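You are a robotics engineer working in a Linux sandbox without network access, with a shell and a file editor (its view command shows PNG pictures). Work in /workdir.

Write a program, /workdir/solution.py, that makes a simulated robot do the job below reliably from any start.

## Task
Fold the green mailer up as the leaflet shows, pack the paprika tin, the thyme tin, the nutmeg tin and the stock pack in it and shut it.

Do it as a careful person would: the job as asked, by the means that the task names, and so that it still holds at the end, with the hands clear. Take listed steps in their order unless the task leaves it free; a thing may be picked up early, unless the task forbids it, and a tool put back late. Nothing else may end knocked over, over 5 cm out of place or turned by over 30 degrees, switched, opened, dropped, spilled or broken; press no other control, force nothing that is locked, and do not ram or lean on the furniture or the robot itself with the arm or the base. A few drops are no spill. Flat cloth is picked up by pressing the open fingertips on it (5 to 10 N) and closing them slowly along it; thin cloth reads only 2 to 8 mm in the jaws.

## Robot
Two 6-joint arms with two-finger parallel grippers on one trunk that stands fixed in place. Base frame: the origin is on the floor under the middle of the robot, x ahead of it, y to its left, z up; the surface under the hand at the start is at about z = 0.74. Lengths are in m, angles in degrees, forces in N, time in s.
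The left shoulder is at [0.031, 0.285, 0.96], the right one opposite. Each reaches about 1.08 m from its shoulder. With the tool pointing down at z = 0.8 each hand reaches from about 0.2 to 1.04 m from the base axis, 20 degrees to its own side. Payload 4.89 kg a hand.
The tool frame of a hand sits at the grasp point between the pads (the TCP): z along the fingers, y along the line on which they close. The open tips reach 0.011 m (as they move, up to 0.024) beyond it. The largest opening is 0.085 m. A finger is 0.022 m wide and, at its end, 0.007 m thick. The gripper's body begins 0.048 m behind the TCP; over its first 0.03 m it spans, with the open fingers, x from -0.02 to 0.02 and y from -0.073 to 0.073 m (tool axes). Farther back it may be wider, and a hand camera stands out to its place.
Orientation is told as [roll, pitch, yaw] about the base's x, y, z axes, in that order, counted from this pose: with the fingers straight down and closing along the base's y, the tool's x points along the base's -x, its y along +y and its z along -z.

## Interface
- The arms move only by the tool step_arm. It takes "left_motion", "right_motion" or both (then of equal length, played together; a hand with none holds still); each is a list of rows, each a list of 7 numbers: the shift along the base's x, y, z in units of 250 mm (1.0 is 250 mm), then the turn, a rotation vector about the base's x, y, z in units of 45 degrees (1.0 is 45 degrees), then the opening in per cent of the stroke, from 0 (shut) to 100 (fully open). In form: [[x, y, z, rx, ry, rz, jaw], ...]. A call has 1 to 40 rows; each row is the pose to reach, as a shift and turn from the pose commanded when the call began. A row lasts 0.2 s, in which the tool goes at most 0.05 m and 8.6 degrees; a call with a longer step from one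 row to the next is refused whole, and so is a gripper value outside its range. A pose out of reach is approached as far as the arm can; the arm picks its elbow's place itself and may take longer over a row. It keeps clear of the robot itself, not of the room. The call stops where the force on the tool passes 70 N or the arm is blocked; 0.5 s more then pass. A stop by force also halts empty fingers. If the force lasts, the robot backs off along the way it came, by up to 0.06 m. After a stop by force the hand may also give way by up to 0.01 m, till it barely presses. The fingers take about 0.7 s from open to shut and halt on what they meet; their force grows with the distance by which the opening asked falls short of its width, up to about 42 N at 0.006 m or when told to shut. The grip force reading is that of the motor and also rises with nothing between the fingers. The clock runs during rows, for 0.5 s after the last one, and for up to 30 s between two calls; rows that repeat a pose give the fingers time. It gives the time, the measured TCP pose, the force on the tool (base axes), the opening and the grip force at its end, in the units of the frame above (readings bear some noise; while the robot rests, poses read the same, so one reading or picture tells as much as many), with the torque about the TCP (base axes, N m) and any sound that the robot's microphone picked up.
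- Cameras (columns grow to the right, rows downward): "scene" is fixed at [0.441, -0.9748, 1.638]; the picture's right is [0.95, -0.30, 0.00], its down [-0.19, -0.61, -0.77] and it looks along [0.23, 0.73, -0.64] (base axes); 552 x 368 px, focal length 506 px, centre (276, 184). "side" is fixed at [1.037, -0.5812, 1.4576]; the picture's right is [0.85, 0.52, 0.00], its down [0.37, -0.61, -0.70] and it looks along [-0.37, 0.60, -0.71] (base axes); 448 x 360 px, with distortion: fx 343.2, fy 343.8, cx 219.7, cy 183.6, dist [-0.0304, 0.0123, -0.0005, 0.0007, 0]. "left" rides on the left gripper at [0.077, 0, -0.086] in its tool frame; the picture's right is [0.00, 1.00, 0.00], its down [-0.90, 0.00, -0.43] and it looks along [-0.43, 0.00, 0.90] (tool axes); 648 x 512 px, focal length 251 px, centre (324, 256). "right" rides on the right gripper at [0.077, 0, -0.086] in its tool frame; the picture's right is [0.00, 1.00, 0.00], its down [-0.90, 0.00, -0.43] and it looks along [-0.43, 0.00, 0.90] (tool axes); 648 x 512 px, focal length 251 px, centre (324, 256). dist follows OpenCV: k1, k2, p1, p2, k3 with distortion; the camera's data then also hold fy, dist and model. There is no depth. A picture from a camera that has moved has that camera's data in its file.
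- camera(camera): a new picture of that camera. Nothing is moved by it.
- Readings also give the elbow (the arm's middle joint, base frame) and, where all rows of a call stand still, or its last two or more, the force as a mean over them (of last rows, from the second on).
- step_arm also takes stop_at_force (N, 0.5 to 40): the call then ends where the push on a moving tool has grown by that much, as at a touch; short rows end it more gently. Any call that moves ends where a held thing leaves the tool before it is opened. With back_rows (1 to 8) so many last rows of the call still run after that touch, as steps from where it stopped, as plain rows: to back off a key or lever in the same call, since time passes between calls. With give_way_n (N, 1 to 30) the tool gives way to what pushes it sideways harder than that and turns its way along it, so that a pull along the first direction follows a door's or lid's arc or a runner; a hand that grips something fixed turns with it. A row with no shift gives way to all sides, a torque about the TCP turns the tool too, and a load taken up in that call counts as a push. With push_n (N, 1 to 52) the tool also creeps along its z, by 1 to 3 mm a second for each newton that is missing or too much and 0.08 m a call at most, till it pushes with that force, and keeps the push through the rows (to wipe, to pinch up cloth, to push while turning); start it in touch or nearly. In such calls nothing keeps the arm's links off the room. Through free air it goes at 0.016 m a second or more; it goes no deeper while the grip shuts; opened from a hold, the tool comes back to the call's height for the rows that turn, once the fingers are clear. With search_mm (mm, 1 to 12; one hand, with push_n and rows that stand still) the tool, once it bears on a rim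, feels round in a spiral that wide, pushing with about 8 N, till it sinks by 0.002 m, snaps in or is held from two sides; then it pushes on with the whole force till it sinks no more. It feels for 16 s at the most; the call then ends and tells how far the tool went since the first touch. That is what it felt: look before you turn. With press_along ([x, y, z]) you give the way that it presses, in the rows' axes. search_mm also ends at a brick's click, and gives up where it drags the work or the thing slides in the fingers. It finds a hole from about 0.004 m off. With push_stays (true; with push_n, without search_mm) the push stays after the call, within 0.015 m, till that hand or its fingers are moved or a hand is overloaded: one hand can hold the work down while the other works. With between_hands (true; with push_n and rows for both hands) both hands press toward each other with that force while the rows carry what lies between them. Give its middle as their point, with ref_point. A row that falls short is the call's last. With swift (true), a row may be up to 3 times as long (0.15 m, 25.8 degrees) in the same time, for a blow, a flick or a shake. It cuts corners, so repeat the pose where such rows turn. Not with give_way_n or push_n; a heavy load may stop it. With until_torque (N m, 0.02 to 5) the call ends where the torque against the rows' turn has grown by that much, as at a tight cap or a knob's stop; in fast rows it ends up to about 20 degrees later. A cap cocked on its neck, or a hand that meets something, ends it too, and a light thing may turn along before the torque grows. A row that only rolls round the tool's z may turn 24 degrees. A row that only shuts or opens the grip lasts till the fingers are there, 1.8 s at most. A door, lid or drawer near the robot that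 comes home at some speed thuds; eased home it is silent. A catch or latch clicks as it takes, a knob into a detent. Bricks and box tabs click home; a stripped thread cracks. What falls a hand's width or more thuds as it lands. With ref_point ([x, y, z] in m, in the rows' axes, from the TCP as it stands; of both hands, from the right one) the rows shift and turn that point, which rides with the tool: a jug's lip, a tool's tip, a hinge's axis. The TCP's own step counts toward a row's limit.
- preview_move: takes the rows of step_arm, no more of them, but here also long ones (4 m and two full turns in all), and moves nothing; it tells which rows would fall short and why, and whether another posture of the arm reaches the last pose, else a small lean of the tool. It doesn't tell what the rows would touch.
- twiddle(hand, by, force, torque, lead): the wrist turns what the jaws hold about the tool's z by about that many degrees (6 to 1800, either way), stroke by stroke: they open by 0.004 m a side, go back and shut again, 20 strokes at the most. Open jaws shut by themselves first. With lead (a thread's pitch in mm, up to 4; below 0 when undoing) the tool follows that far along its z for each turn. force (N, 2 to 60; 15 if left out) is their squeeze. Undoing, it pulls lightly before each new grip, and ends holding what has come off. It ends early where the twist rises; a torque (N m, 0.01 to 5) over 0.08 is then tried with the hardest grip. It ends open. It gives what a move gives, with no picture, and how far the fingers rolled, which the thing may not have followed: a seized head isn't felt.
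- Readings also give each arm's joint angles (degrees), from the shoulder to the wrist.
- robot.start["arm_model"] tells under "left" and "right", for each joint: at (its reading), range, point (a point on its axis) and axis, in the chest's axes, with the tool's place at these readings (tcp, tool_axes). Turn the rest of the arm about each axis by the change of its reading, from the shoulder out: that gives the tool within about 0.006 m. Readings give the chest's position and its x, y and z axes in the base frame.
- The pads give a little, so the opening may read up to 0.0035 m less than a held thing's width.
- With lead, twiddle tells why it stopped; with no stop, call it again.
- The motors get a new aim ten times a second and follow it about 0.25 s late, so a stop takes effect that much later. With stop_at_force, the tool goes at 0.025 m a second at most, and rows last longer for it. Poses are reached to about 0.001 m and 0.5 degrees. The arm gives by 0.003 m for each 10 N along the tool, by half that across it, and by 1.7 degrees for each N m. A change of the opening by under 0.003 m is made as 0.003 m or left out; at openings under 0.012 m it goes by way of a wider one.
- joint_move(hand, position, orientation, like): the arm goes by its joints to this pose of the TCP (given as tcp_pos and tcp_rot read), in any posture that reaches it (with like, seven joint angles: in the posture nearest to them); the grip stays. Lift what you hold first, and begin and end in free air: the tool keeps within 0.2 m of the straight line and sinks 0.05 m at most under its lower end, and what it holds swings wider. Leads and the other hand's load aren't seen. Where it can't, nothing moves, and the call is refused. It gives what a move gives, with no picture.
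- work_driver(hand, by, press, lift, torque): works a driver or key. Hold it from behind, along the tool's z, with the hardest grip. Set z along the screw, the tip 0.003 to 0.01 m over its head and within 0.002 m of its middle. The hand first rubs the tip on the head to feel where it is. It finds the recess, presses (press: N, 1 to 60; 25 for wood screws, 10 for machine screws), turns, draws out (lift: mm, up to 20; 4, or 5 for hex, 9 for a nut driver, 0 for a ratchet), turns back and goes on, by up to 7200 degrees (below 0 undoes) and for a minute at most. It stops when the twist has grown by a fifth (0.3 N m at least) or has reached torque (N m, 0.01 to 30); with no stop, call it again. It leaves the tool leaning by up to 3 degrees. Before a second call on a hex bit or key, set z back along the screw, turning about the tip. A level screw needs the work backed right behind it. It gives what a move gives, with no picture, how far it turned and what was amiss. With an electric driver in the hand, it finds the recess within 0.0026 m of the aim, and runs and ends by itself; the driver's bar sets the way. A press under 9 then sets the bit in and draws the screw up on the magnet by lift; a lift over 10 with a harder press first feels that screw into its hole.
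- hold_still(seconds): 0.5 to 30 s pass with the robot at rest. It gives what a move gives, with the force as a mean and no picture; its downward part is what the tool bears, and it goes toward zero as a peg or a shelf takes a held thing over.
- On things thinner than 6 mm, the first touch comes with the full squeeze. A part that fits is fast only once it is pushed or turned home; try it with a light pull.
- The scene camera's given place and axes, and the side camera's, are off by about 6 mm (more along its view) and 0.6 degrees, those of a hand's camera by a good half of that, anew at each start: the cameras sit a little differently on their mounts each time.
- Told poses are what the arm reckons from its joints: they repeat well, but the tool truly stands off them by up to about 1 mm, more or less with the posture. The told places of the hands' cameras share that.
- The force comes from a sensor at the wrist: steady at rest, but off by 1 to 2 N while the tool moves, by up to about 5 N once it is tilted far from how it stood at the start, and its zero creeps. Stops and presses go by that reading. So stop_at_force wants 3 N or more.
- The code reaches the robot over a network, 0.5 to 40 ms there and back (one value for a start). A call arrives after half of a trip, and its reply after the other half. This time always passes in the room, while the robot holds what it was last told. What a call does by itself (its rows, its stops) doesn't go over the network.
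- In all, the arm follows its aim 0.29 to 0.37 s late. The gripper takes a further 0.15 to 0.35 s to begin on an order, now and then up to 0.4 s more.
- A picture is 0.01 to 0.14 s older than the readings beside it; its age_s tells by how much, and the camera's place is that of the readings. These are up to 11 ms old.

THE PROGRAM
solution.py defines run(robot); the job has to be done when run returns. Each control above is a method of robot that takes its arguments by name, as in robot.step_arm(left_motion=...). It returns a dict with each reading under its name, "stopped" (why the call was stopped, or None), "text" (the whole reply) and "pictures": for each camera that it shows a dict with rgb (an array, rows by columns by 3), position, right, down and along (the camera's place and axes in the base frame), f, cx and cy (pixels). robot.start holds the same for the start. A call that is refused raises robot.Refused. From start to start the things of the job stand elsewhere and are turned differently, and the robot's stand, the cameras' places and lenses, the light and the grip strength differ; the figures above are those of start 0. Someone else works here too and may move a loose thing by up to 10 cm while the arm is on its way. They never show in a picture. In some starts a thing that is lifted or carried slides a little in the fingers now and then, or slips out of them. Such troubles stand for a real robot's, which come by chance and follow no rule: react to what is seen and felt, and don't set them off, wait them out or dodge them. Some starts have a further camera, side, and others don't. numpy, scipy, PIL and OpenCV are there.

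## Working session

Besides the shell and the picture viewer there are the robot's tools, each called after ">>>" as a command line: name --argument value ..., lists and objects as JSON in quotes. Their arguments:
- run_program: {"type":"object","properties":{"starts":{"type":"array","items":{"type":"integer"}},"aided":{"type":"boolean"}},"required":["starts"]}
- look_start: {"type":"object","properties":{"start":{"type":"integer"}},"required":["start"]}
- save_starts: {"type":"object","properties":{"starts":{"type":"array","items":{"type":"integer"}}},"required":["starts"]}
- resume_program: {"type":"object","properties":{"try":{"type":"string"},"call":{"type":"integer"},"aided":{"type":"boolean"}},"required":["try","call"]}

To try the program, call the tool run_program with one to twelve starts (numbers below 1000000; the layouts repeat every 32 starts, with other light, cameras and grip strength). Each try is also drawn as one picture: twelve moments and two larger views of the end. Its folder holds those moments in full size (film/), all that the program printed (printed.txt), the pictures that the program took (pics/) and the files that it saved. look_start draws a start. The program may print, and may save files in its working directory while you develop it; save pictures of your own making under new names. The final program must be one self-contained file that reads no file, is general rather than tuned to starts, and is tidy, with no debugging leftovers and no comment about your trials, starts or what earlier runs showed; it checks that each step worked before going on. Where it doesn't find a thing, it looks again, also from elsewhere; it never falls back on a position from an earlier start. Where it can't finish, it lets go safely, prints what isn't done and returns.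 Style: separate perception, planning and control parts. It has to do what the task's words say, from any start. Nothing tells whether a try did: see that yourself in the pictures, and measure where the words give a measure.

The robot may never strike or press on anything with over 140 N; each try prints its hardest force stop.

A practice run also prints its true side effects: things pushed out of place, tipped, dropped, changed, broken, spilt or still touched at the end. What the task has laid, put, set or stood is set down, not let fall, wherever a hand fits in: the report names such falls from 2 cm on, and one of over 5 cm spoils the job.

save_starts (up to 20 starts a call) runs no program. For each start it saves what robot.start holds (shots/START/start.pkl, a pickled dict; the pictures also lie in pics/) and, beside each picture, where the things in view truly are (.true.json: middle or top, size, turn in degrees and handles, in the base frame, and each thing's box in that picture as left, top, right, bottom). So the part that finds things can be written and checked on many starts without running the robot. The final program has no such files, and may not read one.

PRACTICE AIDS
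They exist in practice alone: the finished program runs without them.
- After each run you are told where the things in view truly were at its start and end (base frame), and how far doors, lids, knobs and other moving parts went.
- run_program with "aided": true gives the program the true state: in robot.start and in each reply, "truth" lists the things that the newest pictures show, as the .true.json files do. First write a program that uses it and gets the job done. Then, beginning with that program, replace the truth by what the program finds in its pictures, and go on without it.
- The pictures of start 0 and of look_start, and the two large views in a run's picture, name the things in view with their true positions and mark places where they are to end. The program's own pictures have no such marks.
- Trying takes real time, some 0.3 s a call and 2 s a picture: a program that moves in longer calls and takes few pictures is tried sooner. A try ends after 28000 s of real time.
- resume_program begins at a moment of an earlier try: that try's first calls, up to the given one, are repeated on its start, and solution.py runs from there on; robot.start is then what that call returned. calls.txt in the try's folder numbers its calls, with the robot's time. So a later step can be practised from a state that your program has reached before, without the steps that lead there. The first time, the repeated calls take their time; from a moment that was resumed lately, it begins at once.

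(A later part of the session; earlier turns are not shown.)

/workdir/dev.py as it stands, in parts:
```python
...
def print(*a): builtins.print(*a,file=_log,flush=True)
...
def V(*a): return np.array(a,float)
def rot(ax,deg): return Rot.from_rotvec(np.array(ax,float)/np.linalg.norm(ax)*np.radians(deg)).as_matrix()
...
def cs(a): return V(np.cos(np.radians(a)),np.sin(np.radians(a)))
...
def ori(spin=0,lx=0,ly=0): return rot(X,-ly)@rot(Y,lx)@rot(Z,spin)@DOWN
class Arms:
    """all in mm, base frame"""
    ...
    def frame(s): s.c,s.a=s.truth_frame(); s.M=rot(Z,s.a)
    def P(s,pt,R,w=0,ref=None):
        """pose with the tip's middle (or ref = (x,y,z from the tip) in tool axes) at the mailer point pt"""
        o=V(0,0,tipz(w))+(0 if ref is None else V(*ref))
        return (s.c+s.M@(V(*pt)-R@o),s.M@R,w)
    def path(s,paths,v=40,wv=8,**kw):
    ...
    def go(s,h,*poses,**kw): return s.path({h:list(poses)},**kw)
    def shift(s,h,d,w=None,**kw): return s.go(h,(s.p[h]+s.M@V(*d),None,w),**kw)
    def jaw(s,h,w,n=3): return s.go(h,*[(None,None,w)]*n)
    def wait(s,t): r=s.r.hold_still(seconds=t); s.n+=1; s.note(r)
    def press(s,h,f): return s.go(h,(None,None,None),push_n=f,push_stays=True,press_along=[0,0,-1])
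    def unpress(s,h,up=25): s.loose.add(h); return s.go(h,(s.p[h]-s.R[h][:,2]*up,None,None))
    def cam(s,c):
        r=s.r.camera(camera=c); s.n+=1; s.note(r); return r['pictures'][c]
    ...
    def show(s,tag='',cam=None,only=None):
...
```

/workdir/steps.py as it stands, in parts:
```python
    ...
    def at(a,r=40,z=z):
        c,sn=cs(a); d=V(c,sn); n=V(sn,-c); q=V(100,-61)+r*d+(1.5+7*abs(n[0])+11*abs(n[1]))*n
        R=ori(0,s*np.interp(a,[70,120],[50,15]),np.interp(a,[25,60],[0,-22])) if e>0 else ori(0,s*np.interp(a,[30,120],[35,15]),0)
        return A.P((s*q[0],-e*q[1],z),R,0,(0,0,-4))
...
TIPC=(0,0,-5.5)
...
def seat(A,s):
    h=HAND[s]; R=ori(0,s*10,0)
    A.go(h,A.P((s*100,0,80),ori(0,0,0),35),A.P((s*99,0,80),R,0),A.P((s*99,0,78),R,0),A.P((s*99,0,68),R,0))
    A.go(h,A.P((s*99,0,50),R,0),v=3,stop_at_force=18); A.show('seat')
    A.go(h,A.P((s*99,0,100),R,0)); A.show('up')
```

```bash
cd /workdir && ls runs | tail -5; ls runs/036*; cat runs/036*/log.txt | cut -c1-220; cat runs/035*/log.txt | cut -c1-220; cat runs/027*/log.txt | cut -c1-220 | tail -50
```

```text
032_start30
033_start4
034_start4
035_start30
036_start30
calls.txt
film
film.png
log.txt
pics
printed.txt
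solution.py
#1 ready t290 l(-191,-0,44) F(-2,-0,-3) w48 r(100,1,20) F(-0,-0,12) w9 | M(0,0) -0.0 BW=88 FW=88? LBE=90 LIW=2 LOW=50 LWT=53 RFE=90 RIW=100 ROW=90 RWT=81
#2 in 138 t292 l(-150,0,48) F(-3,-1,-4) w56 r(100,0,20) F(-1,1,11) w9 | M(0,0) -0.0 LFE=90
#3 in 106 t293 l(-121,0,52) F(-3,-1,-3) w66 r(100,1,20) F(-1,-2,13) w9 | M(0,0) -0.0 LOW=67 LWT=60
#4 in 74 t294 l(-94,0,51) F(-2,0,-3) w66 r(100,1,20) F(-0,-1,13) w9 | M(0,0) -0.0 LOW=85 LWT=66
#5 pinch 56 t296 l(-81,0,43) F(-1,0,-3) w63 r(100,1,20) F(1,-2,14) w9 | M(0,0) -0.0 LIW=5 LOW=90 LWT=83
#6 pinch 54 t298 l(-80,-0,35) F(0,-1,-1) w55 r(100,0,19) F(0,-3,17) w9 | M(0,0) -0.0 LIW=9 LWT=99
#7 pinch 62 t299 l(-84,0,29) F(0,-1,2) w44 r(100,0,19) F(-1,1,15) w9 | M(0,0) -0.0 LIW=28
#8 pinch 68 t301 l(-87,0,26) F(1,-0,1) w38 r(99,1,19) F(0,-0,17) w9 | M(0,0) 0.2 LIW=39
#9 pinch 76 t302 l(-91,-0,25) F(2,-1,-1) w29 r(99,1,19) F(-1,2,12) w9 | M(-1,0) 0.2 LIW=49
   (left the tool)
#11 pinch 83 t304 l(-94,-0,27) F(-0,-0,-1) w22 r(100,0,19) F(0,-3,16) w9 | M(-0,-1) 0.2 LIW=59
#12 pinch 89 t306 l(-96,-0,27) F(2,0,-2) w20 r(100,0,18) F(-0,-1,17) w9 | M(-1,-1) 0.2 LIW=67 LWT=94
#13 shut t307 l(-97,-1,28) F(6,1,-0) w20 r(98,0,18) F(-3,-2,15) w9 | M(-2,-1) 0.2 
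#14 open t310 l(-97,-1,30) F(1,-0,0) w35 r(99,-0,18) F(-1,-1,16) w9 | M(-1,-1) -0.0 LIW=64 LOW=88 LWT=86
#16 up t311 l(-100,-0,99) F(0,-0,-1) w35 r(100,0,18) F(-1,1,12) w9 | M(-0,-1) 0.3 LFE=89 LIW=39 LOW=52? LWT=58 RBE=90
   (left the tool)
#19 seat t315 l(-99,2,61) F(-1,-0,2) w0 r(100,1,17) F(1,-4,15) w9 | M(0,0) 0.0 LBE=87 LFE=87 LIW=52 LWT=74
#20 up t316 l(-99,-1,98) F(0,-0,-2) w0 r(100,0,17) F(-1,3,9) w9 | M(-0,-1) 0.3 LIW=39 LWT=58
#27 end t323 l(-200,-1,149) F(-1,0,-2) w85 r(200,0,150) F(-0,0,-1) w85 | M(-1,0) -0.0 LOW=41
wall 78.20673370361328
   (left the tool)
#9 moved t262 l(-190,-89,75) F(-1,-0,-2) w0 r(98,-32,24) F(1,-4,19) w9 | M(-2,-32) -0.0 BW=88 FW=88 LFE=90? RBE=90 RFE=90 RIW=100 ROW=90 RWT=80
#10 under t266 l(-179,-54,-26) F(-0,-1,-3) w0 r(100,1,23) F(-1,4,11) w9 | M(0,1) -0.2 
#12 20 t268 l(-179,-55,9) F(-1,-2,-4) w0 r(100,1,23) F(-0,3,13) w10 | M(0,2) -0.8 tilt1 LOW=13
#14 50 t269 l(-163,-55,46) F(-1,-1,-5) w0 r(100,1,23) F(1,-2,19) w10 | M(0,3) -1.0 tilt1 LOW=42 LWT=2
#16 80 t271 l(-127,-55,71) F(-2,-2,-4) w0 r(101,1,23) F(-0,3,12) w10 | M(1,2) -0.6 tilt1 LOW=76
#18 down t274 l(-178,-54,16) F(-1,-1,-2) w0 r(101,2,22) F(-1,3,11) w10 | M(1,2) -0.2 LOW=37
#20 behind t277 l(-190,0,42) F(-3,-1,-4) w0 r(101,2,22) F(-0,-5,15) w9 | M(1,1) 0.0 
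#22 upright t279 l(-106,1,78) F(-3,-0,-4) w0 r(102,1,22) F(-0,3,10) w9 | M(1,1) 0.0 tilt1 LBE=89 LOW=88
#24 over t281 l(-94,0,78) F(-6,-1,-2) w0 r(102,1,21) F(3,-4,20) w9 | M(2,1) -0.2 LIW=10 LOW=90 LWT=19
#26 over t282 l(-82,0,69) F(-5,-0,0) w0 r(102,1,21) F(4,-3,17) w9 | M(3,1) -0.2 LIW=8 LWT=63
#28 over t284 l(-76,1,59) F(-2,-0,1) w0 r(102,1,21) F(2,1,12) w9 | M(2,1) -0.2 LWT=97
#31 released t288 l(-190,0,43) F(-2,-1,-3) w0 r(101,1,20) F(1,-1,13) w9 | M(1,1) -0.1 LIW=2 LOW=50 LWT=53
#32 ready t290 l(-191,-0,44) F(-2,-0,-4) w48 r(101,1,20) F(-0,-2,14) w9 | M(1,1) 0.0 
#33 in 138 t292 l(-149,1,47) F(-2,-1,-4) w52 r(101,1,20) F(1,-2,12) w9 | M(1,1) -0.2 
#34 in 108 t294 l(-122,1,50) F(-3,-1,-3) w61 r(101,1,20) F(1,-5,19) w9 | M(1,1) -0.2 LOW=67 LWT=61
#35 in 82 t296 l(-98,0,49) F(-3,-0,-3) w58 r(101,1,20) F(-0,2,11) w9 | M(1,1) 0.0 LOW=82 LWT=70
#36 pinch 0 t298 l(-87,1,44) F(-3,-0,-2) w53 r(101,1,19) F(1,2,12) w9 | M(1,1) -0.2 LIW=5 LOW=90 LWT=81
#37 pinch 20 t299 l(-87,0,38) F(-1,0,-1) w47 r(101,1,19) F(-1,2,11) w9 | M(1,1) 0.0 LIW=7 LWT=98
#38 pinch 40 t300 l(-88,0,33) F(-0,-2,2) w39 r(101,1,19) F(0,-2,18) w9 | M(1,1) -0.2 LIW=24 LWT=100
#39 pinch 55 t301 l(-90,0,28) F(2,-2,1) w32 r(101,1,19) F(-1,-0,16) w9 | M(1,1) -0.2 LIW=42
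#40 pinch 70 t303 l(-94,0,25) F(2,-1,1) w23 r(100,1,18) F(-2,3,13) w9 | M(1,1) 0.0 LIW=59
#41 pinch 82 t304 l(-95,0,26) F(6,-2,5) w21 r(100,1,18) F(-0,-1,14) w9 | M(0,0) 0.0 LIW=62 LWT=98
#42 shut t305 l(-96,0,26) F(9,-5,12) w20 r(99,1,18) F(-3,1,16) w9 | M(-1,0) 0.0 
#43 open t307 l(-96,0,27) F(1,-1,-1) w36 r(100,1,18) F(-4,2,12) w9 | M(-1,1) 0.0 LIW=56 LOW=89 LWT=94
#45 up t308 l(-101,-0,92) F(0,-0,-1) w36 r(100,1,18) F(-1,-3,15) w9 | M(0,0) 0.2 LFE=89 LIW=34 LOW=52? LWT=58
   stopped: stopped in row 6 (left hand): the force on the tool passed its limit at 70 N (the readings are from after the stop); the commanded pose is now the mea
#47 seat t312 l(-100,1,60) F(1,-1,2) w0 r(102,1,18) F(-1,1,-1) w9 | M(1,1) -0.1 LIW=43 LWT=84
   (left the tool)
#49 up t314 l(-99,-1,100) F(-1,-1,-2) w0 r(102,1,18) F(-0,0,-1) w9 | M(2,1) -0.1 LIW=34 LWT=58
#56 end t320 l(-200,0,150) F(-0,-0,-2) w85 r(200,-0,150) F(-1,1,-2) w85 | M(1,1) -0.2 LOW=41
wall 158.47833728790283
#3 table t166 l(-76,-8,3) F(-2,-5,35) w86 r(194,0,3) F(-1,2,1) w85 | M(0,0) -0.0 BW=81? FW=85 LFE=-10 RBE=87 RFE=89
0.40560927086769594
#4 edge t168 l(-76,-8,3) F(-2,-5,35) w86 r(181,0,3) F(6,1,0) w85 | M(0,0) -0.0 BW=81? FW=85 LFE=-10 RBE=87 RFE=89
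#5 curl t170 l(-76,-8,3) F(-2,-5,35) w86 r(177,0,29) F(5,0,-0) w86 | M(0,0) -0.0 BW=81? FW=85 LFE=-10 RBE=87 RFE=89 RIW=8 ROW=3 RWT=8
#6 curl t172 l(-76,-8,3) F(-2,-5,34) w86 r(139,0,78) F(2,1,-1) w85 | M(0,0) -0.0 BW=81? FW=85? LFE=-10 RBE=87 RFE=89 RIW=16 ROW=4 RWT=55
#7 E t175 l(-76,-8,3) F(-2,-5,34) w86 r(38,-0,91) F(2,0,-1) w86 | M(0,0) -0.0 BW=81? FW=85? LFE=-10 RBE=110 RFE=89 RIW=12 ROW=88 RWT=83
#10 released t181 l(-76,-7,3) F(-2,-5,34) w86 r(190,1,75) F(1,-1,-6) w85 | M(0,0) 0.2 BW=81 FW=85 LFE=-10 RBE=87 RFE=89? RIW=4 ROW=46 RWT=45
#11 ready t182 l(-76,-7,3) F(-2,-5,35) w86 r(179,-0,56) F(1,-1,-5) w65 | M(0,0) 0.2 BW=81? FW=85 LFE=-10 RBE=87 RFE=89 RIW=4 ROW=46 RWT=45
#12 in 130 t183 l(-76,-7,3) F(-2,-5,35) w86 r(142,-0,55) F(2,-1,-6) w65 | M(0,0) 0.2 BW=81? FW=85 LFE=-10 RBE=87 RFE=89 RIW=4 ROW=53 RWT=48
#13 in 105 t185 l(-76,-7,3) F(-2,-5,34) w86 r(120,0,55) F(2,0,-5) w68 | M(0,0) 0.2 BW=81? FW=85 LFE=-10 RBE=87 RFE=89 RIW=5 ROW=66 RWT=56
#14 in 84 t186 l(-76,-7,3) F(-2,-4,34) w86 r(102,-0,52) F(1,-0,-4) w66 | M(0,0) 0.2 BW=81? FW=85 LFE=-10 RBE=87 RFE=89 RIW=7 ROW=76 RWT=64
#15 in 68 t188 l(-76,-7,3) F(-2,-5,34) w86 r(89,1,46) F(1,-1,-3) w59 | M(0,0) 0.2 BW=81? FW=85 LFE=-10 RBE=88 RFE=89 RIW=9 ROW=85 RWT=76
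#16 pinch 0 t190 l(-76,-7,3) F(-2,-5,34) w86 r(84,-0,43) F(1,1,-2) w56 | M(0,0) 0.2 BW=81? FW=85 LFE=-10 RBE=97 RFE=90 RIW=12 ROW=90 RWT=78
#17 pinch 20 t191 l(-76,-7,3) F(-2,-4,34) w86 r(85,0,38) F(0,1,1) w49 | M(0,0) 0.2 BW=81? FW=85 LFE=-10 RBE=97 RFE=90 RIW=32 ROW=90 RWT=76
#18 pinch 40 t192 l(-76,-7,3) F(-2,-4,35) w86 r(87,0,33) F(-0,1,1) w39 | M(0,0) 0.2 BW=81? FW=85 LFE=-10 RBE=93 RFE=90 RIW=52 ROW=90 RWT=76
#20 pinch 55 t193 l(-76,-7,3) F(-2,-5,35) w86 r(91,0,29) F(-2,-0,1) w31 | M(0,0) 0.2 BW=81? FW=85 LFE=-10 RBE=89 RFE=89 RIW=67 ROW=88 RWT=78
#21 pinch 70 t195 l(-76,-7,3) F(-2,-5,34) w86 r(94,-0,26) F(-4,1,-1) w22 | M(0,0) 0.2 BW=81? FW=85 LFE=-10 RBE=89 RFE=89 RIW=81 ROW=89 RWT=78
   (left the tool)
#23 pinch 82 t198 l(-76,-7,3) F(-2,-4,34) w86 r(97,-0,25) F(-3,-0,-1) w15 | M(0,1) 0.2 BW=81? FW=85 LFE=-10 RBE=89 RFE=89 RIW=95 ROW=89 RWT=76
#25 shut t200 l(-76,-7,3) F(-2,-4,34) w86 r(100,-0,26) F(-1,0,2) w9 | M(0,1) 0.2 BW=81? FW=85 LFE=-10 RBE=90 RFE=90 RIW=110 ROW=90 RWT=70
pper_force: 25.1
right_joint angles: [18.3, 37.0, 0.0, 96.0, 133.1, 89.9, 16.5]
right_elbow: [0.3012, -0.333, 1.299]
right joints allow a turn about the tool's z of: [150.0, -190.0]
chest position: [-0.0007, -0.0001, 0.96]
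chest axes: [[1.0, 0.0, 0.0009], [0.0, 1.0, 0.0001], [-0.0009, -0.0001, 1.0]]
#26 open t201 l(-76,-7,2) F(-2,-4,34) w86 r(100,-0,26) F(-1,1,-0) w35 | M(0,1) 0.2 BW=81? FW=85 LFE=-10 RBE=90 RFE=90 RIW=108 ROW=90 RWT=70
#29 up t202 l(-76,-7,2) F(-2,-4,35) w86 r(100,-0,96) F(-1,0,-1) w35 | M(0,1) 0.2 BW=81? FW=85? LFE=-10 RBE=90 RFE=90 RIW=108 ROW=90 RWT=70
wall 74.320561170578
```

View /workdir/start0/pics/000_scene.png

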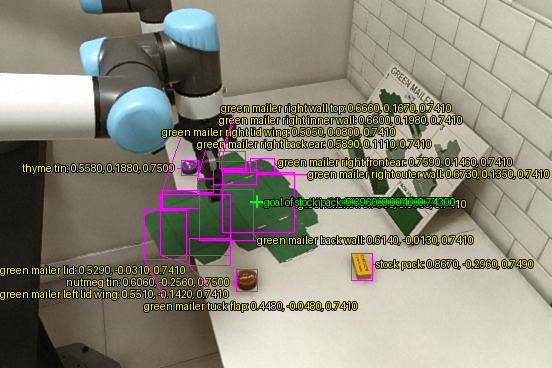

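```bash
cd /workdir && cat >> steps.py <<'EOF'
def roll2(A,s,y=0):
    h=HAND[s]
    def VP(o,i,w=None):
        d=V(*i)-V(*o); g=np.linalg.norm(d); w=g if w is None else w
        return A.P((s*(o[0]+i[0])/2,y,(o[1]+i[1])/2),ori(0,s*np.degrees(np.arctan2(d[1],-d[0])),0),w)
    def LP(i,lean,short=0):
        c,sn=cs(lean); g=(105-i[0]+max(0,-sn)*37.5)/c; p,R,w=VP((i[0]+g*c,i[1]-g*sn),i); return p,R,max(0,w-short)
    A.go(h,*[VP((200,22),(181,66))]*4); A.show('ready')
    for o,i in (((160,22),(138,74)),((135,23),(106,82)),((113,24),(74,78)),((105.5,24),(54,62))):
        A.go(h,VP(o,i),v=10); A.show('in %d'%i[0])
    for i,l in (((50,42),20),((57,27),5),((66,18),-7),((74,14),-13),((79,14),-13)):
        A.go(h,LP(i,l),LP(i,l),v=10); A.show('pinch %d'%i[0])
    for i,l in (((82,15),-10),((85,17),-6),((89,19),-2),((93,20),2),((95,21),5)):
        A.go(h,LP(i,l,4),LP(i,l,4),v=10,wv=2); A.show('roll %d'%i[0])
    A.go(h,*[VP((105,21),(95,21),0)]*3); A.show('shut')
    A.jaw(h,35); A.show('open'); A.shift(h,(0,0,70)); A.show('up',h)
EOF
cat > e3.py <<'EOF'
def run(robot):
    A=Arms(robot); h='right'
    roll2(A,-1); seat(A,-1)
    A.go('left',A.P((-200,0,150),ori(0,-20,0),85)); A.loose.add(h); A.jaw(h,40); A.unpress('right',70); A.go('right',A.P((200,0,150),ori(0,20,0),85)); A.show('end','left right side')
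    print('wall',time.time()-A.t0)
EOF
cat dev.py steps.py e3.py > solution.py
```

```text
(no output)
```

>>> resume_program --try "035_start30" --call 181 --aided true

```text
start 30: the program ran to its end; ended at 327 s after 30 calls; force stops 0; side effects: none; picture: runs/037_start30/film.png
truly, at the start (base frame, m): green mailer middle [0.737, 0.07, 0.741], turned -87.0 degrees; paprika tin middle [0.69, 0.374, 0.75], turned 116.0 degrees; green mailer inside top [0.741, 0.071, 0.743], turned -87.0 degrees; thyme tin middle [0.881, 0.312, 0.75], turned -131.0 degrees; nutmeg tin middle [0.9, -0.347, 0.75], turned 127.0 degrees; stock pack middle [0.641, -0.396, 0.749], turned -160.0 degrees; green mailer left front ear middle [0.643, 0.191, 0.741], turned to -0.0 degrees (shut 90.0, open 0.0); green mailer left wall top middle [0.727, 0.235, 0.741], turned to 0.0 degrees (shut 90.0, open 0.0); green mailer left inner wall middle [0.725, 0.267, 0.741], turned to 0.0 degrees (shut 90.0, open 0.0); green mailer left outer wall middle [0.729, 0.203, 0.741], turned to -0.0 degrees (shut 90.0, open 0.0); green mailer left back ear middle [0.816, 0.201, 0.741], turned to 0.0 degrees (shut 90.0, open 0.0); green mailer front wall middle [0.65, 0.065, 0.741], turned to 0.0 degrees (shut 90.0, open 0.0); green mailer back wall middle [0.825, 0.076, 0.741], turned to -0.0 degrees (shut 90.0, open 0.0); green mailer left lid wing middle [0.906, 0.194, 0.741], turned to 0.0 degrees (shut 90.0, open 0.0); green mailer lid middle [0.911, 0.081, 0.741], turned to -0.0 degrees (shut 90.0, open 0.0); green mailer right front ear middle [0.658, -0.061, 0.741], turned to -0.0 degrees (shut 90.0, open 0.0)
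truly, at the end (base frame, m): green mailer middle [0.594, 0.01, 0.741], turned -88.0 degrees; paprika tin middle [0.69, 0.374, 0.75], turned 116.0 degrees; green mailer inside top [0.598, 0.01, 0.743], turned -88.0 degrees; thyme tin middle [0.881, 0.312, 0.75], turned -131.0 degrees; nutmeg tin middle [0.9, -0.347, 0.75], turned 127.0 degrees; stock pack middle [0.641, -0.396, 0.749], turned -160.0 degrees; green mailer left lid wing middle [0.651, 0.125, 0.858], turned to 0.0 degrees (shut 90.0, open 0.0); green mailer right lid wing middle [0.658, -0.101, 0.858], turned to -0.3 degrees (shut 90.0, open 0.0); green mailer left wall top middle [0.591, 0.11, 0.8], turned to 85.1 degrees (shut 90.0, open 0.0); green mailer right wall top middle [0.597, -0.09, 0.8], turned to 80.2 degrees (shut 90.0, open 0.0); green mailer left outer wall middle [0.591, 0.114, 0.771], turned to 89.5 degrees (shut 90.0, open 0.0); green mailer right outer wall middle [0.597, -0.093, 0.771], turned to 89.6 degrees (shut 90.0, open 0.0); green mailer left inner wall middle [0.591, 0.107, 0.772], turned to 94.2 degrees (shut 90.0, open 0.0); green mailer right inner wall middle [0.596, -0.086, 0.772], turned to 99.0 degrees (shut 90.0, open 0.0); green mailer left back ear middle [0.624, 0.111, 0.77], turned to 89.5 degrees (shut 90.0, open 0.0); green mailer left front ear middle [0.557, 0.109, 0.77], turned to 89.5 degrees (shut 90.0, open 0.0)
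truly, parts that move: green mailer left front ear turns from 90 (shut) to 0 (open) degrees: -0 at the start, -0 to 90.3 on the way, 89.5 at the end; green mailer left wall top turns from 90 (shut) to 0 (open) degrees: 0 at the start, 0 to 99.5 on the way, 85.1 at the end; green mailer left inner wall turns from 90 (shut) to 0 (open) degrees: 0 at the start, 0 to 111.6 on the way, 94.2 at the end; green mailer left outer wall turns from 90 (shut) to 0 (open) degrees: -0 at the start, -0 to 90.4 on the way, 89.5 at the end; green mailer left back ear turns from 90 (shut) to 0 (open) degrees: 0 at the start, 0 to 90.1 on the way, 89.5 at the end; green mailer front wall turns from 90 (shut) to 0 (open) degrees: 0 at the start, 0 to 89 on the way, 89 at the end; green mailer back wall turns from 90 (shut) to 0 (open) degrees: -0 at the start, -0 to 89 on the way, 89 at the end; green mailer left lid wing turns from 90 (shut) to 0 (open) degrees: 0 at the start, 0 to 0 on the way, 0 at the end
```

```bash
cd /workdir && ./lg 200
```

```text
/workdir/runs/037_start30
#1 ready t290 l(-192,0,44) F(-2,-0,-4) w48 r(100,1,20) F(-0,-2,16) w9 | M(0,0) 0.0 BW=88 FW=88 LIW=2 LOW=50 LWT=53 RFE=90 RIW=100 ROW=90 RWT=81
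#2 in 138 t292 l(-149,-0,48) F(-3,-1,-4) w56 r(100,1,20) F(-1,2,15) w9 | M(0,0) -0.0 LBE=90 LFE=90
#3 in 106 t293 l(-121,0,52) F(-3,-0,-4) w66 r(100,0,20) F(0,-1,17) w9 | M(0,0) 0.2 LOW=67 LWT=60
#4 in 74 t294 l(-94,0,51) F(-3,-0,-3) w66 r(100,0,20) F(-0,-5,19) w9 | M(-0,-1) 0.2 LOW=85 LWT=65
#5 in 54 t296 l(-81,0,44) F(-2,-1,-2) w66 r(100,0,19) F(0,-3,17) w9 | M(0,0) 0.2 LIW=5 LOW=90 LWT=82
#6 pinch 50 t297 l(-78,0,32) F(1,-1,-1) w59 r(100,0,19) F(-1,-1,16) w9 | M(0,0) 0.2 LIW=11 LWT=99
#7 pinch 57 t298 l(-81,0,25) F(0,-0,1) w47 r(100,0,19) F(2,-1,14) w9 | M(0,0) 0.2 LIW=30
#8 pinch 66 t300 l(-88,0,22) F(2,-1,1) w44 r(100,0,19) F(1,0,17) w9 | M(0,0) 0.2 LIW=44
#9 pinch 74 t301 l(-94,0,19) F(2,-0,1) w40 r(100,1,19) F(-0,-2,16) w9 | M(-1,0) 0.2 LIW=54
#10 pinch 79 t302 l(-96,0,18) F(4,0,0) w36 r(99,1,19) F(-2,4,11) w9 | M(-1,-1) 0.2 LIW=59
   (left the tool)
#12 roll 82 t306 l(-97,-0,17) F(-3,-1,0) w26 r(100,0,19) F(1,0,13) w9 | M(0,0) 0.2 LIW=102 LWT=71
#13 roll 85 t307 l(-97,-0,18) F(-2,-0,-1) w20 r(101,0,19) F(2,1,14) w9 | M(0,0) 0.2 
#14 roll 89 t308 l(-98,1,19) F(-5,-0,-1) w12 r(101,0,19) F(3,1,15) w9 | M(1,-0) -0.0 LIW=107 LWT=69
#15 roll 93 t310 l(-99,-0,20) F(-1,-0,-2) w10 r(101,0,19) F(3,-2,17) w9 | M(1,-0) 0.2 LIW=110
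#16 roll 95 t312 l(-100,0,19) F(2,-1,-4) w11 r(99,1,18) F(-1,-3,20) w9 | M(-1,0) -0.0 LIW=112
#17 shut t313 l(-100,0,21) F(-1,-1,-3) w9 r(100,0,18) F(0,2,9) w9 | M(-1,0) -0.0 tilt1 LIW=108 LWT=73
#18 open t314 l(-99,1,22) F(0,-1,-1) w35 r(100,1,18) F(-2,3,8) w9 | M(0,0) 0.2 LIW=103 LWT=76
#20 up t316 l(-100,0,92) F(-0,-1,-1) w35 r(100,1,18) F(0,-3,15) w9 | M(0,0) -0.0 RBE=90
   >> heard: click, click ['heard']
#22 seat t319 l(-99,1,62) F(-0,-0,-1) w0 r(100,0,18) F(-1,-2,16) w9 | M(-0,-1) 0.2 LIW=94 LWT=85
#23 up t320 l(-99,-0,100) F(0,-1,-2) w0 r(100,0,18) F(0,0,15) w9 | M(-0,-1) 0.2 
#30 end t327 l(-199,0,149) F(-1,-0,-3) w85 r(201,0,150) F(-0,-0,-2) w85 | M(0,0) -0.0 
wall 82.31703782081604
```

```bash
cd /workdir
tail -5 runs/037_start30/calls.txt; ls runs/037_start30/pics | tail; cat mont.py
```

```text
207 325.1 s step_arm
208 326.9 s step_arm
209 327.0 s camera
210 327.0 s camera
211 327.1 s camera
226_left.json
226_left.png
247_left.json
247_left.png
256_left.json
256_left.png
257_right.json
257_right.png
258_side.json
258_side.png
import sys,cv2,glob,numpy as np
# usage: mont.py run out cols scale name...
run=glob.glob('runs/%03d_*'%int(sys.argv[1]))[0]; cols=int(sys.argv[2]); sc=float(sys.argv[3]); ims=[]
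fs=[]
for n in sys.argv[4:]:
    crop=None
    if ':' in n: n,crop=n.split(':'); crop=[int(x) for x in crop.split(',')]
    fs+=[(f,crop) for f in sorted(glob.glob(f'{run}/pics/{n}*.png') if not n.startswith('film') else glob.glob(f'{run}/{n}*.png'))]
for f,crop in fs:
    im=cv2.imread(f)
    if crop: im=im[crop[1]:crop[3],crop[0]:crop[2]]
    im=cv2.resize(im,None,fx=sc,fy=sc,interpolation=cv2.INTER_CUBIC if sc>1 else cv2.INTER_AREA)
    im=(255*(im/255.)**0.75).astype('u1')
    cv2.putText(im,f.split('/')[-1][:-4],(3,14),0,.5,(0,0,255),1); ims.append(im)
h=max(i.shape[0] for i in ims); w=max(i.shape[1] for i in ims)
ims=[np.pad(i,((0,h-i.shape[0]),(0,w-i.shape[1]),(0,0))) for i in ims]
while len(ims)%cols: ims.append(ims[0]*0)
cv2.imwrite('pics/m.png',np.vstack([np.hstack(ims[i:i+cols]) for i in range(0,len(ims),cols)]))
```

View /workdir/runs/037_start30/film.png

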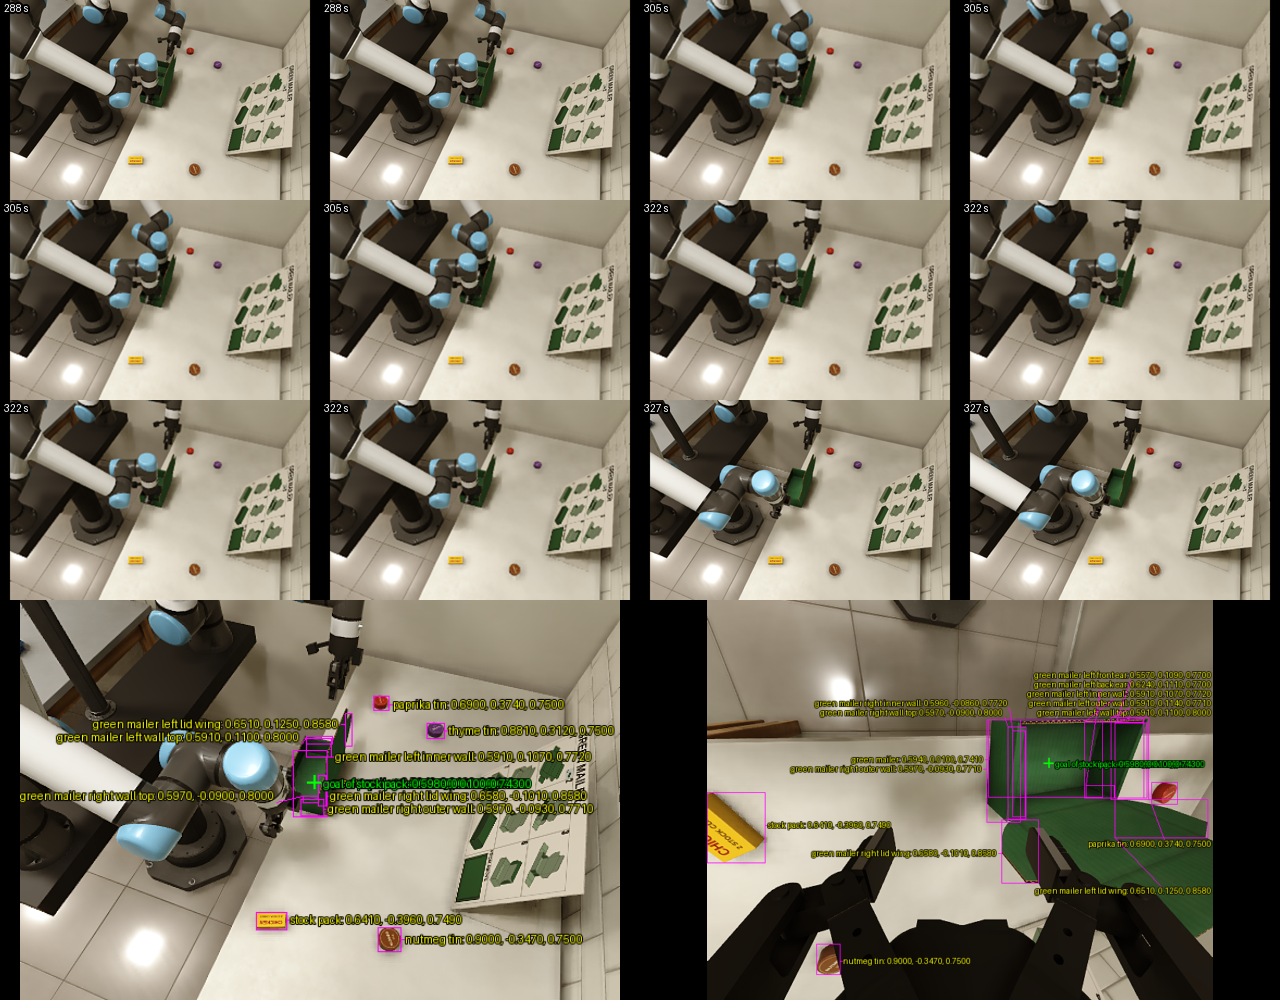

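```bash
cd /workdir && cat >> steps.py <<'EOF'
def carry(A,goal):
    A.frame(); R=ori(0)
    A.path({h:[A.P((SIDE[h]*160,-5,110),R,40),A.P((SIDE[h]*100,-5,100),R,40),A.P((SIDE[h]*100,-5,35),R,40)] for h in H})
    A.path({h:[A.P((SIDE[h]*100,-5,33),R,0)]*4 for h in H}); A.show('pinched')
    A.c=V(*goal,740); A.a=-90; A.M=rot(Z,-90)
    A.path({h:[A.P((SIDE[h]*100,-5,34),R,0),A.P((SIDE[h]*100,-5,33),R,0)] for h in H},v=20); A.show('moved')
    A.path({h:[(None,None,35)]*3 for h in H})
    A.path({h:[A.P((SIDE[h]*100,-5,100),R,35),A.P((SIDE[h]*230,-20,130),R,85)] for h in H}); A.frame(); A.show('carried')
def pack(A,name,at,tilt,push=None):
    t=A.T[name]; c=V(*t['centre'])*1000; q=A.M.T@(c-A.c); h=HAND[1 if q[0]>0 else -1]; s=SIDE[h]
    wd=64 if 'stock' in name else 48; sp=0
    if wd==64: sp=(t['yaw']-A.a+90)%180-90
    R0=rot(Z,sp+1e-9)@ori(0,0,-tilt); R=ori(0,0,-tilt); w=min(85,wd+24)
    A.go(h,A.P((q[0],q[1],90),R0,w),A.P((q[0],q[1],40),R0,w)); p=A.P((q[0],q[1],7),R0,wd)
    A.go(h,(p[0],p[1],w),v=15); A.jaw(h,wd-4,4); A.show('grip '+name); print(A.last[h+'_gripper_force'])
    def at_(x,y,z,R=R): p=A.P((x,y,z),R,wd); return p[0],p[1],None
    A.go(h,at_(q[0],q[1],30,R0),at_(s*190,at[1],35),at_(s*170,at[1],80),at_(at[0],at[1],80),at_(at[0],at[1],20),v=30); A.show('over')
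    A.go(h,at_(*at,9),v=3,stop_at_force=4); A.show('down')
    A.jaw(h,wd+6,3); A.go(h,at_(*at,85)); A.show('let go')
    if push:
        d=np.sign(push); x0=at[0]-d*(24+13+6); x1=push-d*(24+10)
        A.go(h,A.P((x0,at[1],85),R,0),A.P((x0,at[1],80),R,0),A.P((x0,at[1],11),R,0)); A.go(h,A.P((x1,at[1],11),R,0),v=8); A.go(h,A.P((x1-d*6,at[1],14),R,0),A.P((x1-d*6,at[1],90),R,0))
    A.go(h,A.P((s*230,-20,130),ori(0),85)); A.show('packed',h)
    print({n:(A.M.T@(V(*A.T[n]['centre'])*1000-A.c)) for n in ('paprika tin','thyme tin','nutmeg tin','stock pack')})
EOF
cat > e3.py <<'EOF'
def run(robot):
    A=Arms(robot); A.cam('scene')
    carry(A,(660,0))
    for c in ('left','right','scene'): A.cam(c)
    print(A.T.keys())
    pack(A,'paprika tin',(-30,24),20,-56); pack(A,'nutmeg tin',(30,-16),3,56); pack(A,'stock pack',(20,32),20); pack(A,'thyme tin',(-14,-16),3)
    A.show('end','left right side')
    print('wall',time.time()-A.t0)
EOF
cat dev.py steps.py e3.py > solution.py; cat shots/30/pics/*scene*.true.json | head -c 1500
```

```text
{"time_s": 0.0, "things": [{"name": "green mailer", "centre": [0.737, 0.07, 0.741], "size": [0.206, 0.118, 0.003], "yaw": -87.0, "tilt": 0, "foot_top_z": [0.74, 0.743], "box": [294, 136, 346, 196]}, {"name": "paprika tin", "centre": [0.69, 0.374, 0.75], "size": [0.048, 0.048, 0.02], "yaw": 116.0, "tilt": 0, "foot_top_z": [0.74, 0.76], "box": [325, 88, 339, 101]}, {"name": "green mailer inside", "top": [0.741, 0.071, 0.743], "size": [0.162, 0.091], "yaw": -87.0}, {"name": "thyme tin", "centre": [0.881, 0.312, 0.75], "size": [0.048, 0.048, 0.02], "yaw": -131.0, "tilt": 0, "foot_top_z": [0.74, 0.76], "box": [374, 113, 390, 127]}, {"name": "nutmeg tin", "centre": [0.9, -0.347, 0.75], "size": [0.048, 0.048, 0.02], "yaw": 127.0, "tilt": 0, "foot_top_z":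 [0.74, 0.76], "box": [329, 301, 350, 323]}, {"name": "stock pack", "centre": [0.641, -0.396, 0.749], "size": [0.064, 0.032, 0.019], "yaw": -160.0, "tilt": 0, "foot_top_z": [0.74, 0.759], "box": [217, 287, 245, 303]}, {"name": "green mailer left front ear", "centre": [0.643, 0.191, 0.741], "handles": [[0.646, 0.212, 0.741]], "moves": "turns", "axis": [1.0, 0.06, 0.0], "pivot": [0.643, 0.165, 0.741], "now": -0.0, "shut_open": [90.0, 0.0], "box": [293, 122, 312, 136]}, {"name": "green mailer left wall top", "centre": [0.727, 0.235, 0.741], "moves": "turns", "axis": [1.0, 0.06, 0.0], "pivot": [0.727, 0.231, 0.741], "now": 0.0, "shut_open": [90.0, 0.0], "box": [315, 122, 348, 130]}, {"name": "green mailer left inner wall", "centre": [0.7
```

>>> resume_program --try "037_start30" --call 211 --aided true

```text
start 30: the program ran to its end; ended at 413 s after 54 calls; force stops 0; side effects: none; picture: runs/038_start30/film.png
truly, at the start (base frame, m): green mailer middle [0.737, 0.07, 0.741], turned -87.0 degrees; paprika tin middle [0.69, 0.374, 0.75], turned 116.0 degrees; green mailer inside top [0.741, 0.071, 0.743], turned -87.0 degrees; thyme tin middle [0.881, 0.312, 0.75], turned -131.0 degrees; nutmeg tin middle [0.9, -0.347, 0.75], turned 127.0 degrees; stock pack middle [0.641, -0.396, 0.749], turned -160.0 degrees; green mailer left front ear middle [0.643, 0.191, 0.741], turned to -0.0 degrees (shut 90.0, open 0.0); green mailer left wall top middle [0.727, 0.235, 0.741], turned to 0.0 degrees (shut 90.0, open 0.0); green mailer left inner wall middle [0.725, 0.267, 0.741], turned to 0.0 degrees (shut 90.0, open 0.0); green mailer left outer wall middle [0.729, 0.203, 0.741], turned to -0.0 degrees (shut 90.0, open 0.0); green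 mailer left back ear middle [0.816, 0.201, 0.741], turned to 0.0 degrees (shut 90.0, open 0.0); green mailer front wall middle [0.65, 0.065, 0.741], turned to 0.0 degrees (shut 90.0, open 0.0); green mailer back wall middle [0.825, 0.076, 0.741], turned to -0.0 degrees (shut 90.0, open 0.0); green mailer left lid wing middle [0.906, 0.194, 0.741], turned to 0.0 degrees (shut 90.0, open 0.0); green mailer lid middle [0.911, 0.081, 0.741], turned to -0.0 degrees (shut 90.0, open 0.0); green mailer right front ear middle [0.658, -0.061, 0.741], turned to -0.0 degrees (shut 90.0, open 0.0)
truly, at the end (base frame, m): green mailer middle [0.661, 0.001, 0.741], turned -90.0 degrees; paprika tin middle [0.686, 0.058, 0.753], turned 112.0 degrees; green mailer inside top [0.665, 0.001, 0.743], turned -90.0 degrees; thyme tin middle [0.644, 0.014, 0.753], turned -131.0 degrees; nutmeg tin middle [0.644, -0.058, 0.753], turned 129.0 degrees; stock pack middle [0.693, -0.02, 0.752], turned -90.0 degrees; green mailer left lid wing middle [0.72, 0.114, 0.858], turned to 0.0 degrees (shut 90.0, open 0.0); green mailer right lid wing middle [0.721, -0.112, 0.858], turned to -0.3 degrees (shut 90.0, open 0.0); green mailer left wall top middle [0.66, 0.101, 0.8], turned to 85.1 degrees (shut 90.0, open 0.0); green mailer right wall top middle [0.661, -0.099, 0.8], turned to 79.0 degrees (shut 90.0, open 0.0); green mailer left outer wall middle [0.66, 0.105, 0.771], turned to 89.5 degrees (shut 90.0, open 0.0); green mailer right outer wall middle [0.661, -0.102, 0.771], turned to 89.6 degrees (shut 90.0, open 0.0); green mailer left inner wall middle [0.66, 0.097, 0.772], turned to 94.1 degrees (shut 90.0, open 0.0); green mailer right inner wall middle [0.661, -0.095, 0.772],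 turned to 100.2 degrees (shut 90.0, open 0.0); green mailer left back ear middle [0.694, 0.101, 0.77], turned to 89.5 degrees (shut 90.0, open 0.0); green mailer right back ear middle [0.694, -0.099, 0.77], turned to 89.5 degrees (shut 90.0, open 0.0)
truly, parts that move: green mailer left front ear turns from 90 (shut) to 0 (open) degrees: -0 at the start, -0 to 90.3 on the way, 89.5 at the end; green mailer left wall top turns from 90 (shut) to 0 (open) degrees: 0 at the start, 0 to 99.5 on the way, 85.1 at the end; green mailer left inner wall turns from 90 (shut) to 0 (open) degrees: 0 at the start, 0 to 111.6 on the way, 94.1 at the end; green mailer left outer wall turns from 90 (shut) to 0 (open) degrees: -0 at the start, -0 to 90.4 on the way, 89.5 at the end; green mailer left back ear turns from 90 (shut) to 0 (open) degrees: 0 at the start, 0 to 90.1 on the way, 89.5 at the end; green mailer front wall turns from 90 (shut) to 0 (open) degrees: 0 at the start, 0 to 89.3 on the way, 89.3 at the end; green mailer back wall turns from 90 (shut) to 0 (open) degrees: -0 at the start, -0 to 89.3 on the way, 89.3 at the end; green mailer left lid wing turns from 90 (shut) to 0 (open) degrees: 0 at the start, 0 to 0 on the way, 0 at the end
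```

```bash
cd /workdir && ./lg 220
```

```text
/workdir/runs/038_start30
#3 pinched t332 l(-100,-6,34) F(-1,-0,-1) w10 r(99,-6,32) F(1,0,-0) w10 | M(0,0) 0.0 LBE=90 LFE=90 LIW=95 LOW=90 LWT=85 RFE=90 RIW=100 ROW=90 RWT=80
#4 moved t334 l(-101,-5,34) F(-0,-1,-1) w10 r(100,-5,33) F(-1,-1,-0) w10 | M(0,0) -0.0 
#6 carried t337 l(-231,-21,131) F(0,-1,-1) w85 r(230,-21,130) F(-1,-1,-1) w85 | M(0,0) 0.0 
dict_keys(['green mailer', 'paprika tin', 'inside', 'thyme tin', 'nutmeg tin', 'stock pack', 'left lid wing', 'right lid wing', 'left wall top', 'right wall top', 'left outer wall', 'right outer wall', 'left inner wall',
#12 grip paprika tin t343 l(-375,30,8) F(-0,-1,-1) w47 r(230,-20,130) F(-1,-0,-1) w85 | M(0,0) 0.0 BW=89 FW=89 RBE=90
17.1
#13 over t347 l(-31,23,21) F(-0,-0,-2) w47 r(230,-20,130) F(-0,1,-1) w85 | M(0,0) 0.0 
#14 down t348 l(-31,23,11) F(0,-1,2) w47 r(230,-20,130) F(-0,0,-0) w85 | M(0,0) 0.0 
#16 let go t351 l(-31,23,88) F(-0,-1,-2) w54 r(230,-20,130) F(-0,-0,-0) w85 | M(0,0) 0.0 
#21 packed t357 l(-231,-22,131) F(1,0,-2) w85 r(230,-20,130) F(-1,0,-0) w85 | M(-2,-0) 0.0 
{'paprika tin': array([-58.,  25.,  13.]), 'thyme tin': array([-312.,  221.,   10.]), 'nutmeg tin': array([347., 240.,  10.]), 'stock pack': array([396., -19.,   9.])}
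#24 grip nutmeg tin t363 l(-230,-21,131) F(0,0,-1) w85 r(347,240,7) F(-0,-0,1) w48 | M(-2,-0) 0.0 
20.2
#25 over t368 l(-230,-21,131) F(0,-1,-1) w85 r(29,-16,20) F(-1,-0,-0) w48 | M(-2,-0) 0.0 
#26 down t370 l(-230,-21,131) F(1,-1,-1) w85 r(29,-17,10) F(-1,-1,-0) w48 | M(-2,-0) 0.0 
#28 let go t372 l(-230,-21,131) F(0,-0,-1) w85 r(30,-16,86) F(-1,0,-1) w54 | M(-2,-0) 0.0 
#33 packed t380 l(-230,-21,131) F(-1,0,-2) w85 r(230,-20,130) F(-1,1,-0) w85 | M(-1,-0) 0.2 
{'paprika tin': array([-58.,  25.,  13.]), 'thyme tin': array([-312.,  221.,   10.]), 'nutmeg tin': array([ 58., -16.,  13.]), 'stock pack': array([396., -19.,   9.])}
#36 grip stock pack t386 l(-230,-21,131) F(0,0,-2) w85 r(396,-18,7) F(-2,0,2) w63 | M(-1,-0) 0.2 
12.5
#37 over t390 l(-230,-21,131) F(0,0,-2) w85 r(20,33,20) F(-0,-1,-1) w63 | M(-1,-0) 0.2 
#38 down t392 l(-230,-21,131) F(0,0,-2) w85 r(20,33,9) F(-0,-0,0) w63 | M(-1,1) 0.2 
#40 let go t394 l(-230,-21,131) F(0,0,-2) w85 r(20,31,88) F(-0,-2,-1) w71 | M(-1,1) 0.0 
#42 packed t396 l(-230,-21,131) F(0,1,-1) w85 r(229,-20,131) F(-1,0,0) w85 | M(-1,1) 0.2 
{'paprika tin': array([-58.,  26.,  13.]), 'thyme tin': array([-312.,  221.,   10.]), 'nutmeg tin': array([ 58., -16.,  13.]), 'stock pack': array([20., 33., 12.])}
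#45 grip thyme tin t402 l(-313,220,8) F(-0,1,-2) w48 r(229,-20,131) F(-1,-0,-0) w85 | M(-1,1) 0.0 
20.8
#46 over t406 l(-15,-17,21) F(-0,-0,-1) w48 r(229,-20,131) F(-1,-0,-0) w85 | M(-1,1) 0.2 
#47 down t408 l(-14,-17,11) F(0,-0,2) w48 r(229,-20,131) F(-0,-0,-0) w85 | M(-1,1) 0.2 
#49 let go t410 l(-14,-17,87) F(1,1,-2) w54 r(229,-20,131) F(-1,0,-0) w85 | M(-1,1) 0.2 
#51 packed t412 l(-231,-21,131) F(0,-1,-1) w85 r(229,-20,131) F(-1,-0,-0) w85 | M(-1,1) 0.2 
{'paprika tin': array([-58.,  26.,  13.]), 'thyme tin': array([-14., -16.,  13.]), 'nutmeg tin': array([ 58., -16.,  13.]), 'stock pack': array([20., 33., 12.])}
#54 end t412 l(-231,-21,131) F(0,-1,-1) w85 r(229,-20,131) F(-1,-0,-0) w85 | M(-1,1) 0.2 
wall 91.22533822059631
```

```bash
cd /workdir
cat >> steps.py <<'EOF'
def top_hold(A,s,f=30):
    h=HAND[s]; R=ori(0,s*40,0); P=lambda x,z:A.P((s*x,-25,z),R,0,TIPC)
    A.go(h,P(170,120),P(101,85),P(101,72)); A.go(h,P(101,58),v=2,stop_at_force=3); A.press(h,f); A.show('held')
def let_go(A,s):
    h=HAND[s]; A.unpress(h,30); A.go(h,A.P((s*200,-20,130),ori(0,s*30,0),None or 0))
def tuck(A,top=105,dwell=4):
    h='right'
    def at(g,w,x=58,r=30):
        c,sn=cs(g); return A.P((x,60-r*sn,174+r*c),ori(-90+g,90,0),w)
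    A.go(h,A.P((230,20,170),ori(-45,45,0),50),at(0,50,170),at(0,50)); A.show('at tuck')
    A.go(h,*[at(0,0)]*4); A.show('pinched')
    for gg in ((10,20,30),(45,60),(75,90),(top,)):
        A.go(h,*[at(g,0) for g in gg],wv=5); A.show('tuck %d'%gg[-1])
    A.wait(dwell)
    A.go(h,*[at(g,0) for g in (90,75,62)],wv=5); A.show('back')
    A.go(h,*[at(62,30)]*3,at(62,30,170)); A.show('free','left side')
def wing(A,s,z=110,r=38,top=19,dwell=5):
    h=HAND[s]; R=ori(-s*90,s*70,0)
    def at(x,y,w=50): return A.P((s*x,y+w/2,z),R,w)     # (x, y): the front pad's tip edge
    A.go(h,A.P((s*220,60,150),ori(-s*70,s*60,0),50),at(200,80),at(124,80)); A.show('behind')
    def arc(a):
        c,sn=cs(a); k=np.interp(a,[0,60,100,130],[7,5,1,0]); return at(92+r*c+1.5*sn+np.interp(a,[0,60],[-6,2]),59-r*sn+1.5*c+k)
    for aa in ((0,15,30),(45,60),(75,90),(105,120)):
        A.go(h,*[arc(a) for a in aa],v=8); A.show('wing %d'%aa[-1])
    for x,w in ((66,36),(60,26),(58,top)):
        A.go(h,*[at(x,61-w,w)]*3,v=8); A.show('pinch %d'%w)
    A.wait(dwell); A.show('dwell')
    A.go(h,*[at(60,28,40)]*2,at(75,25,50),at(110,25,50),at(190,25,50),v=20); A.show('free',h)
EOF
cat > e3.py <<'EOF'
def run(robot):
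    A=Arms(robot); A.cam('scene')
    top_hold(A,-1); tuck(A); wing(A,1)
    A.show('end','left right side')
    print('wall',time.time()-A.t0)
EOF
cat dev.py steps.py e3.py > solution.py
```

```text
(no output)
```

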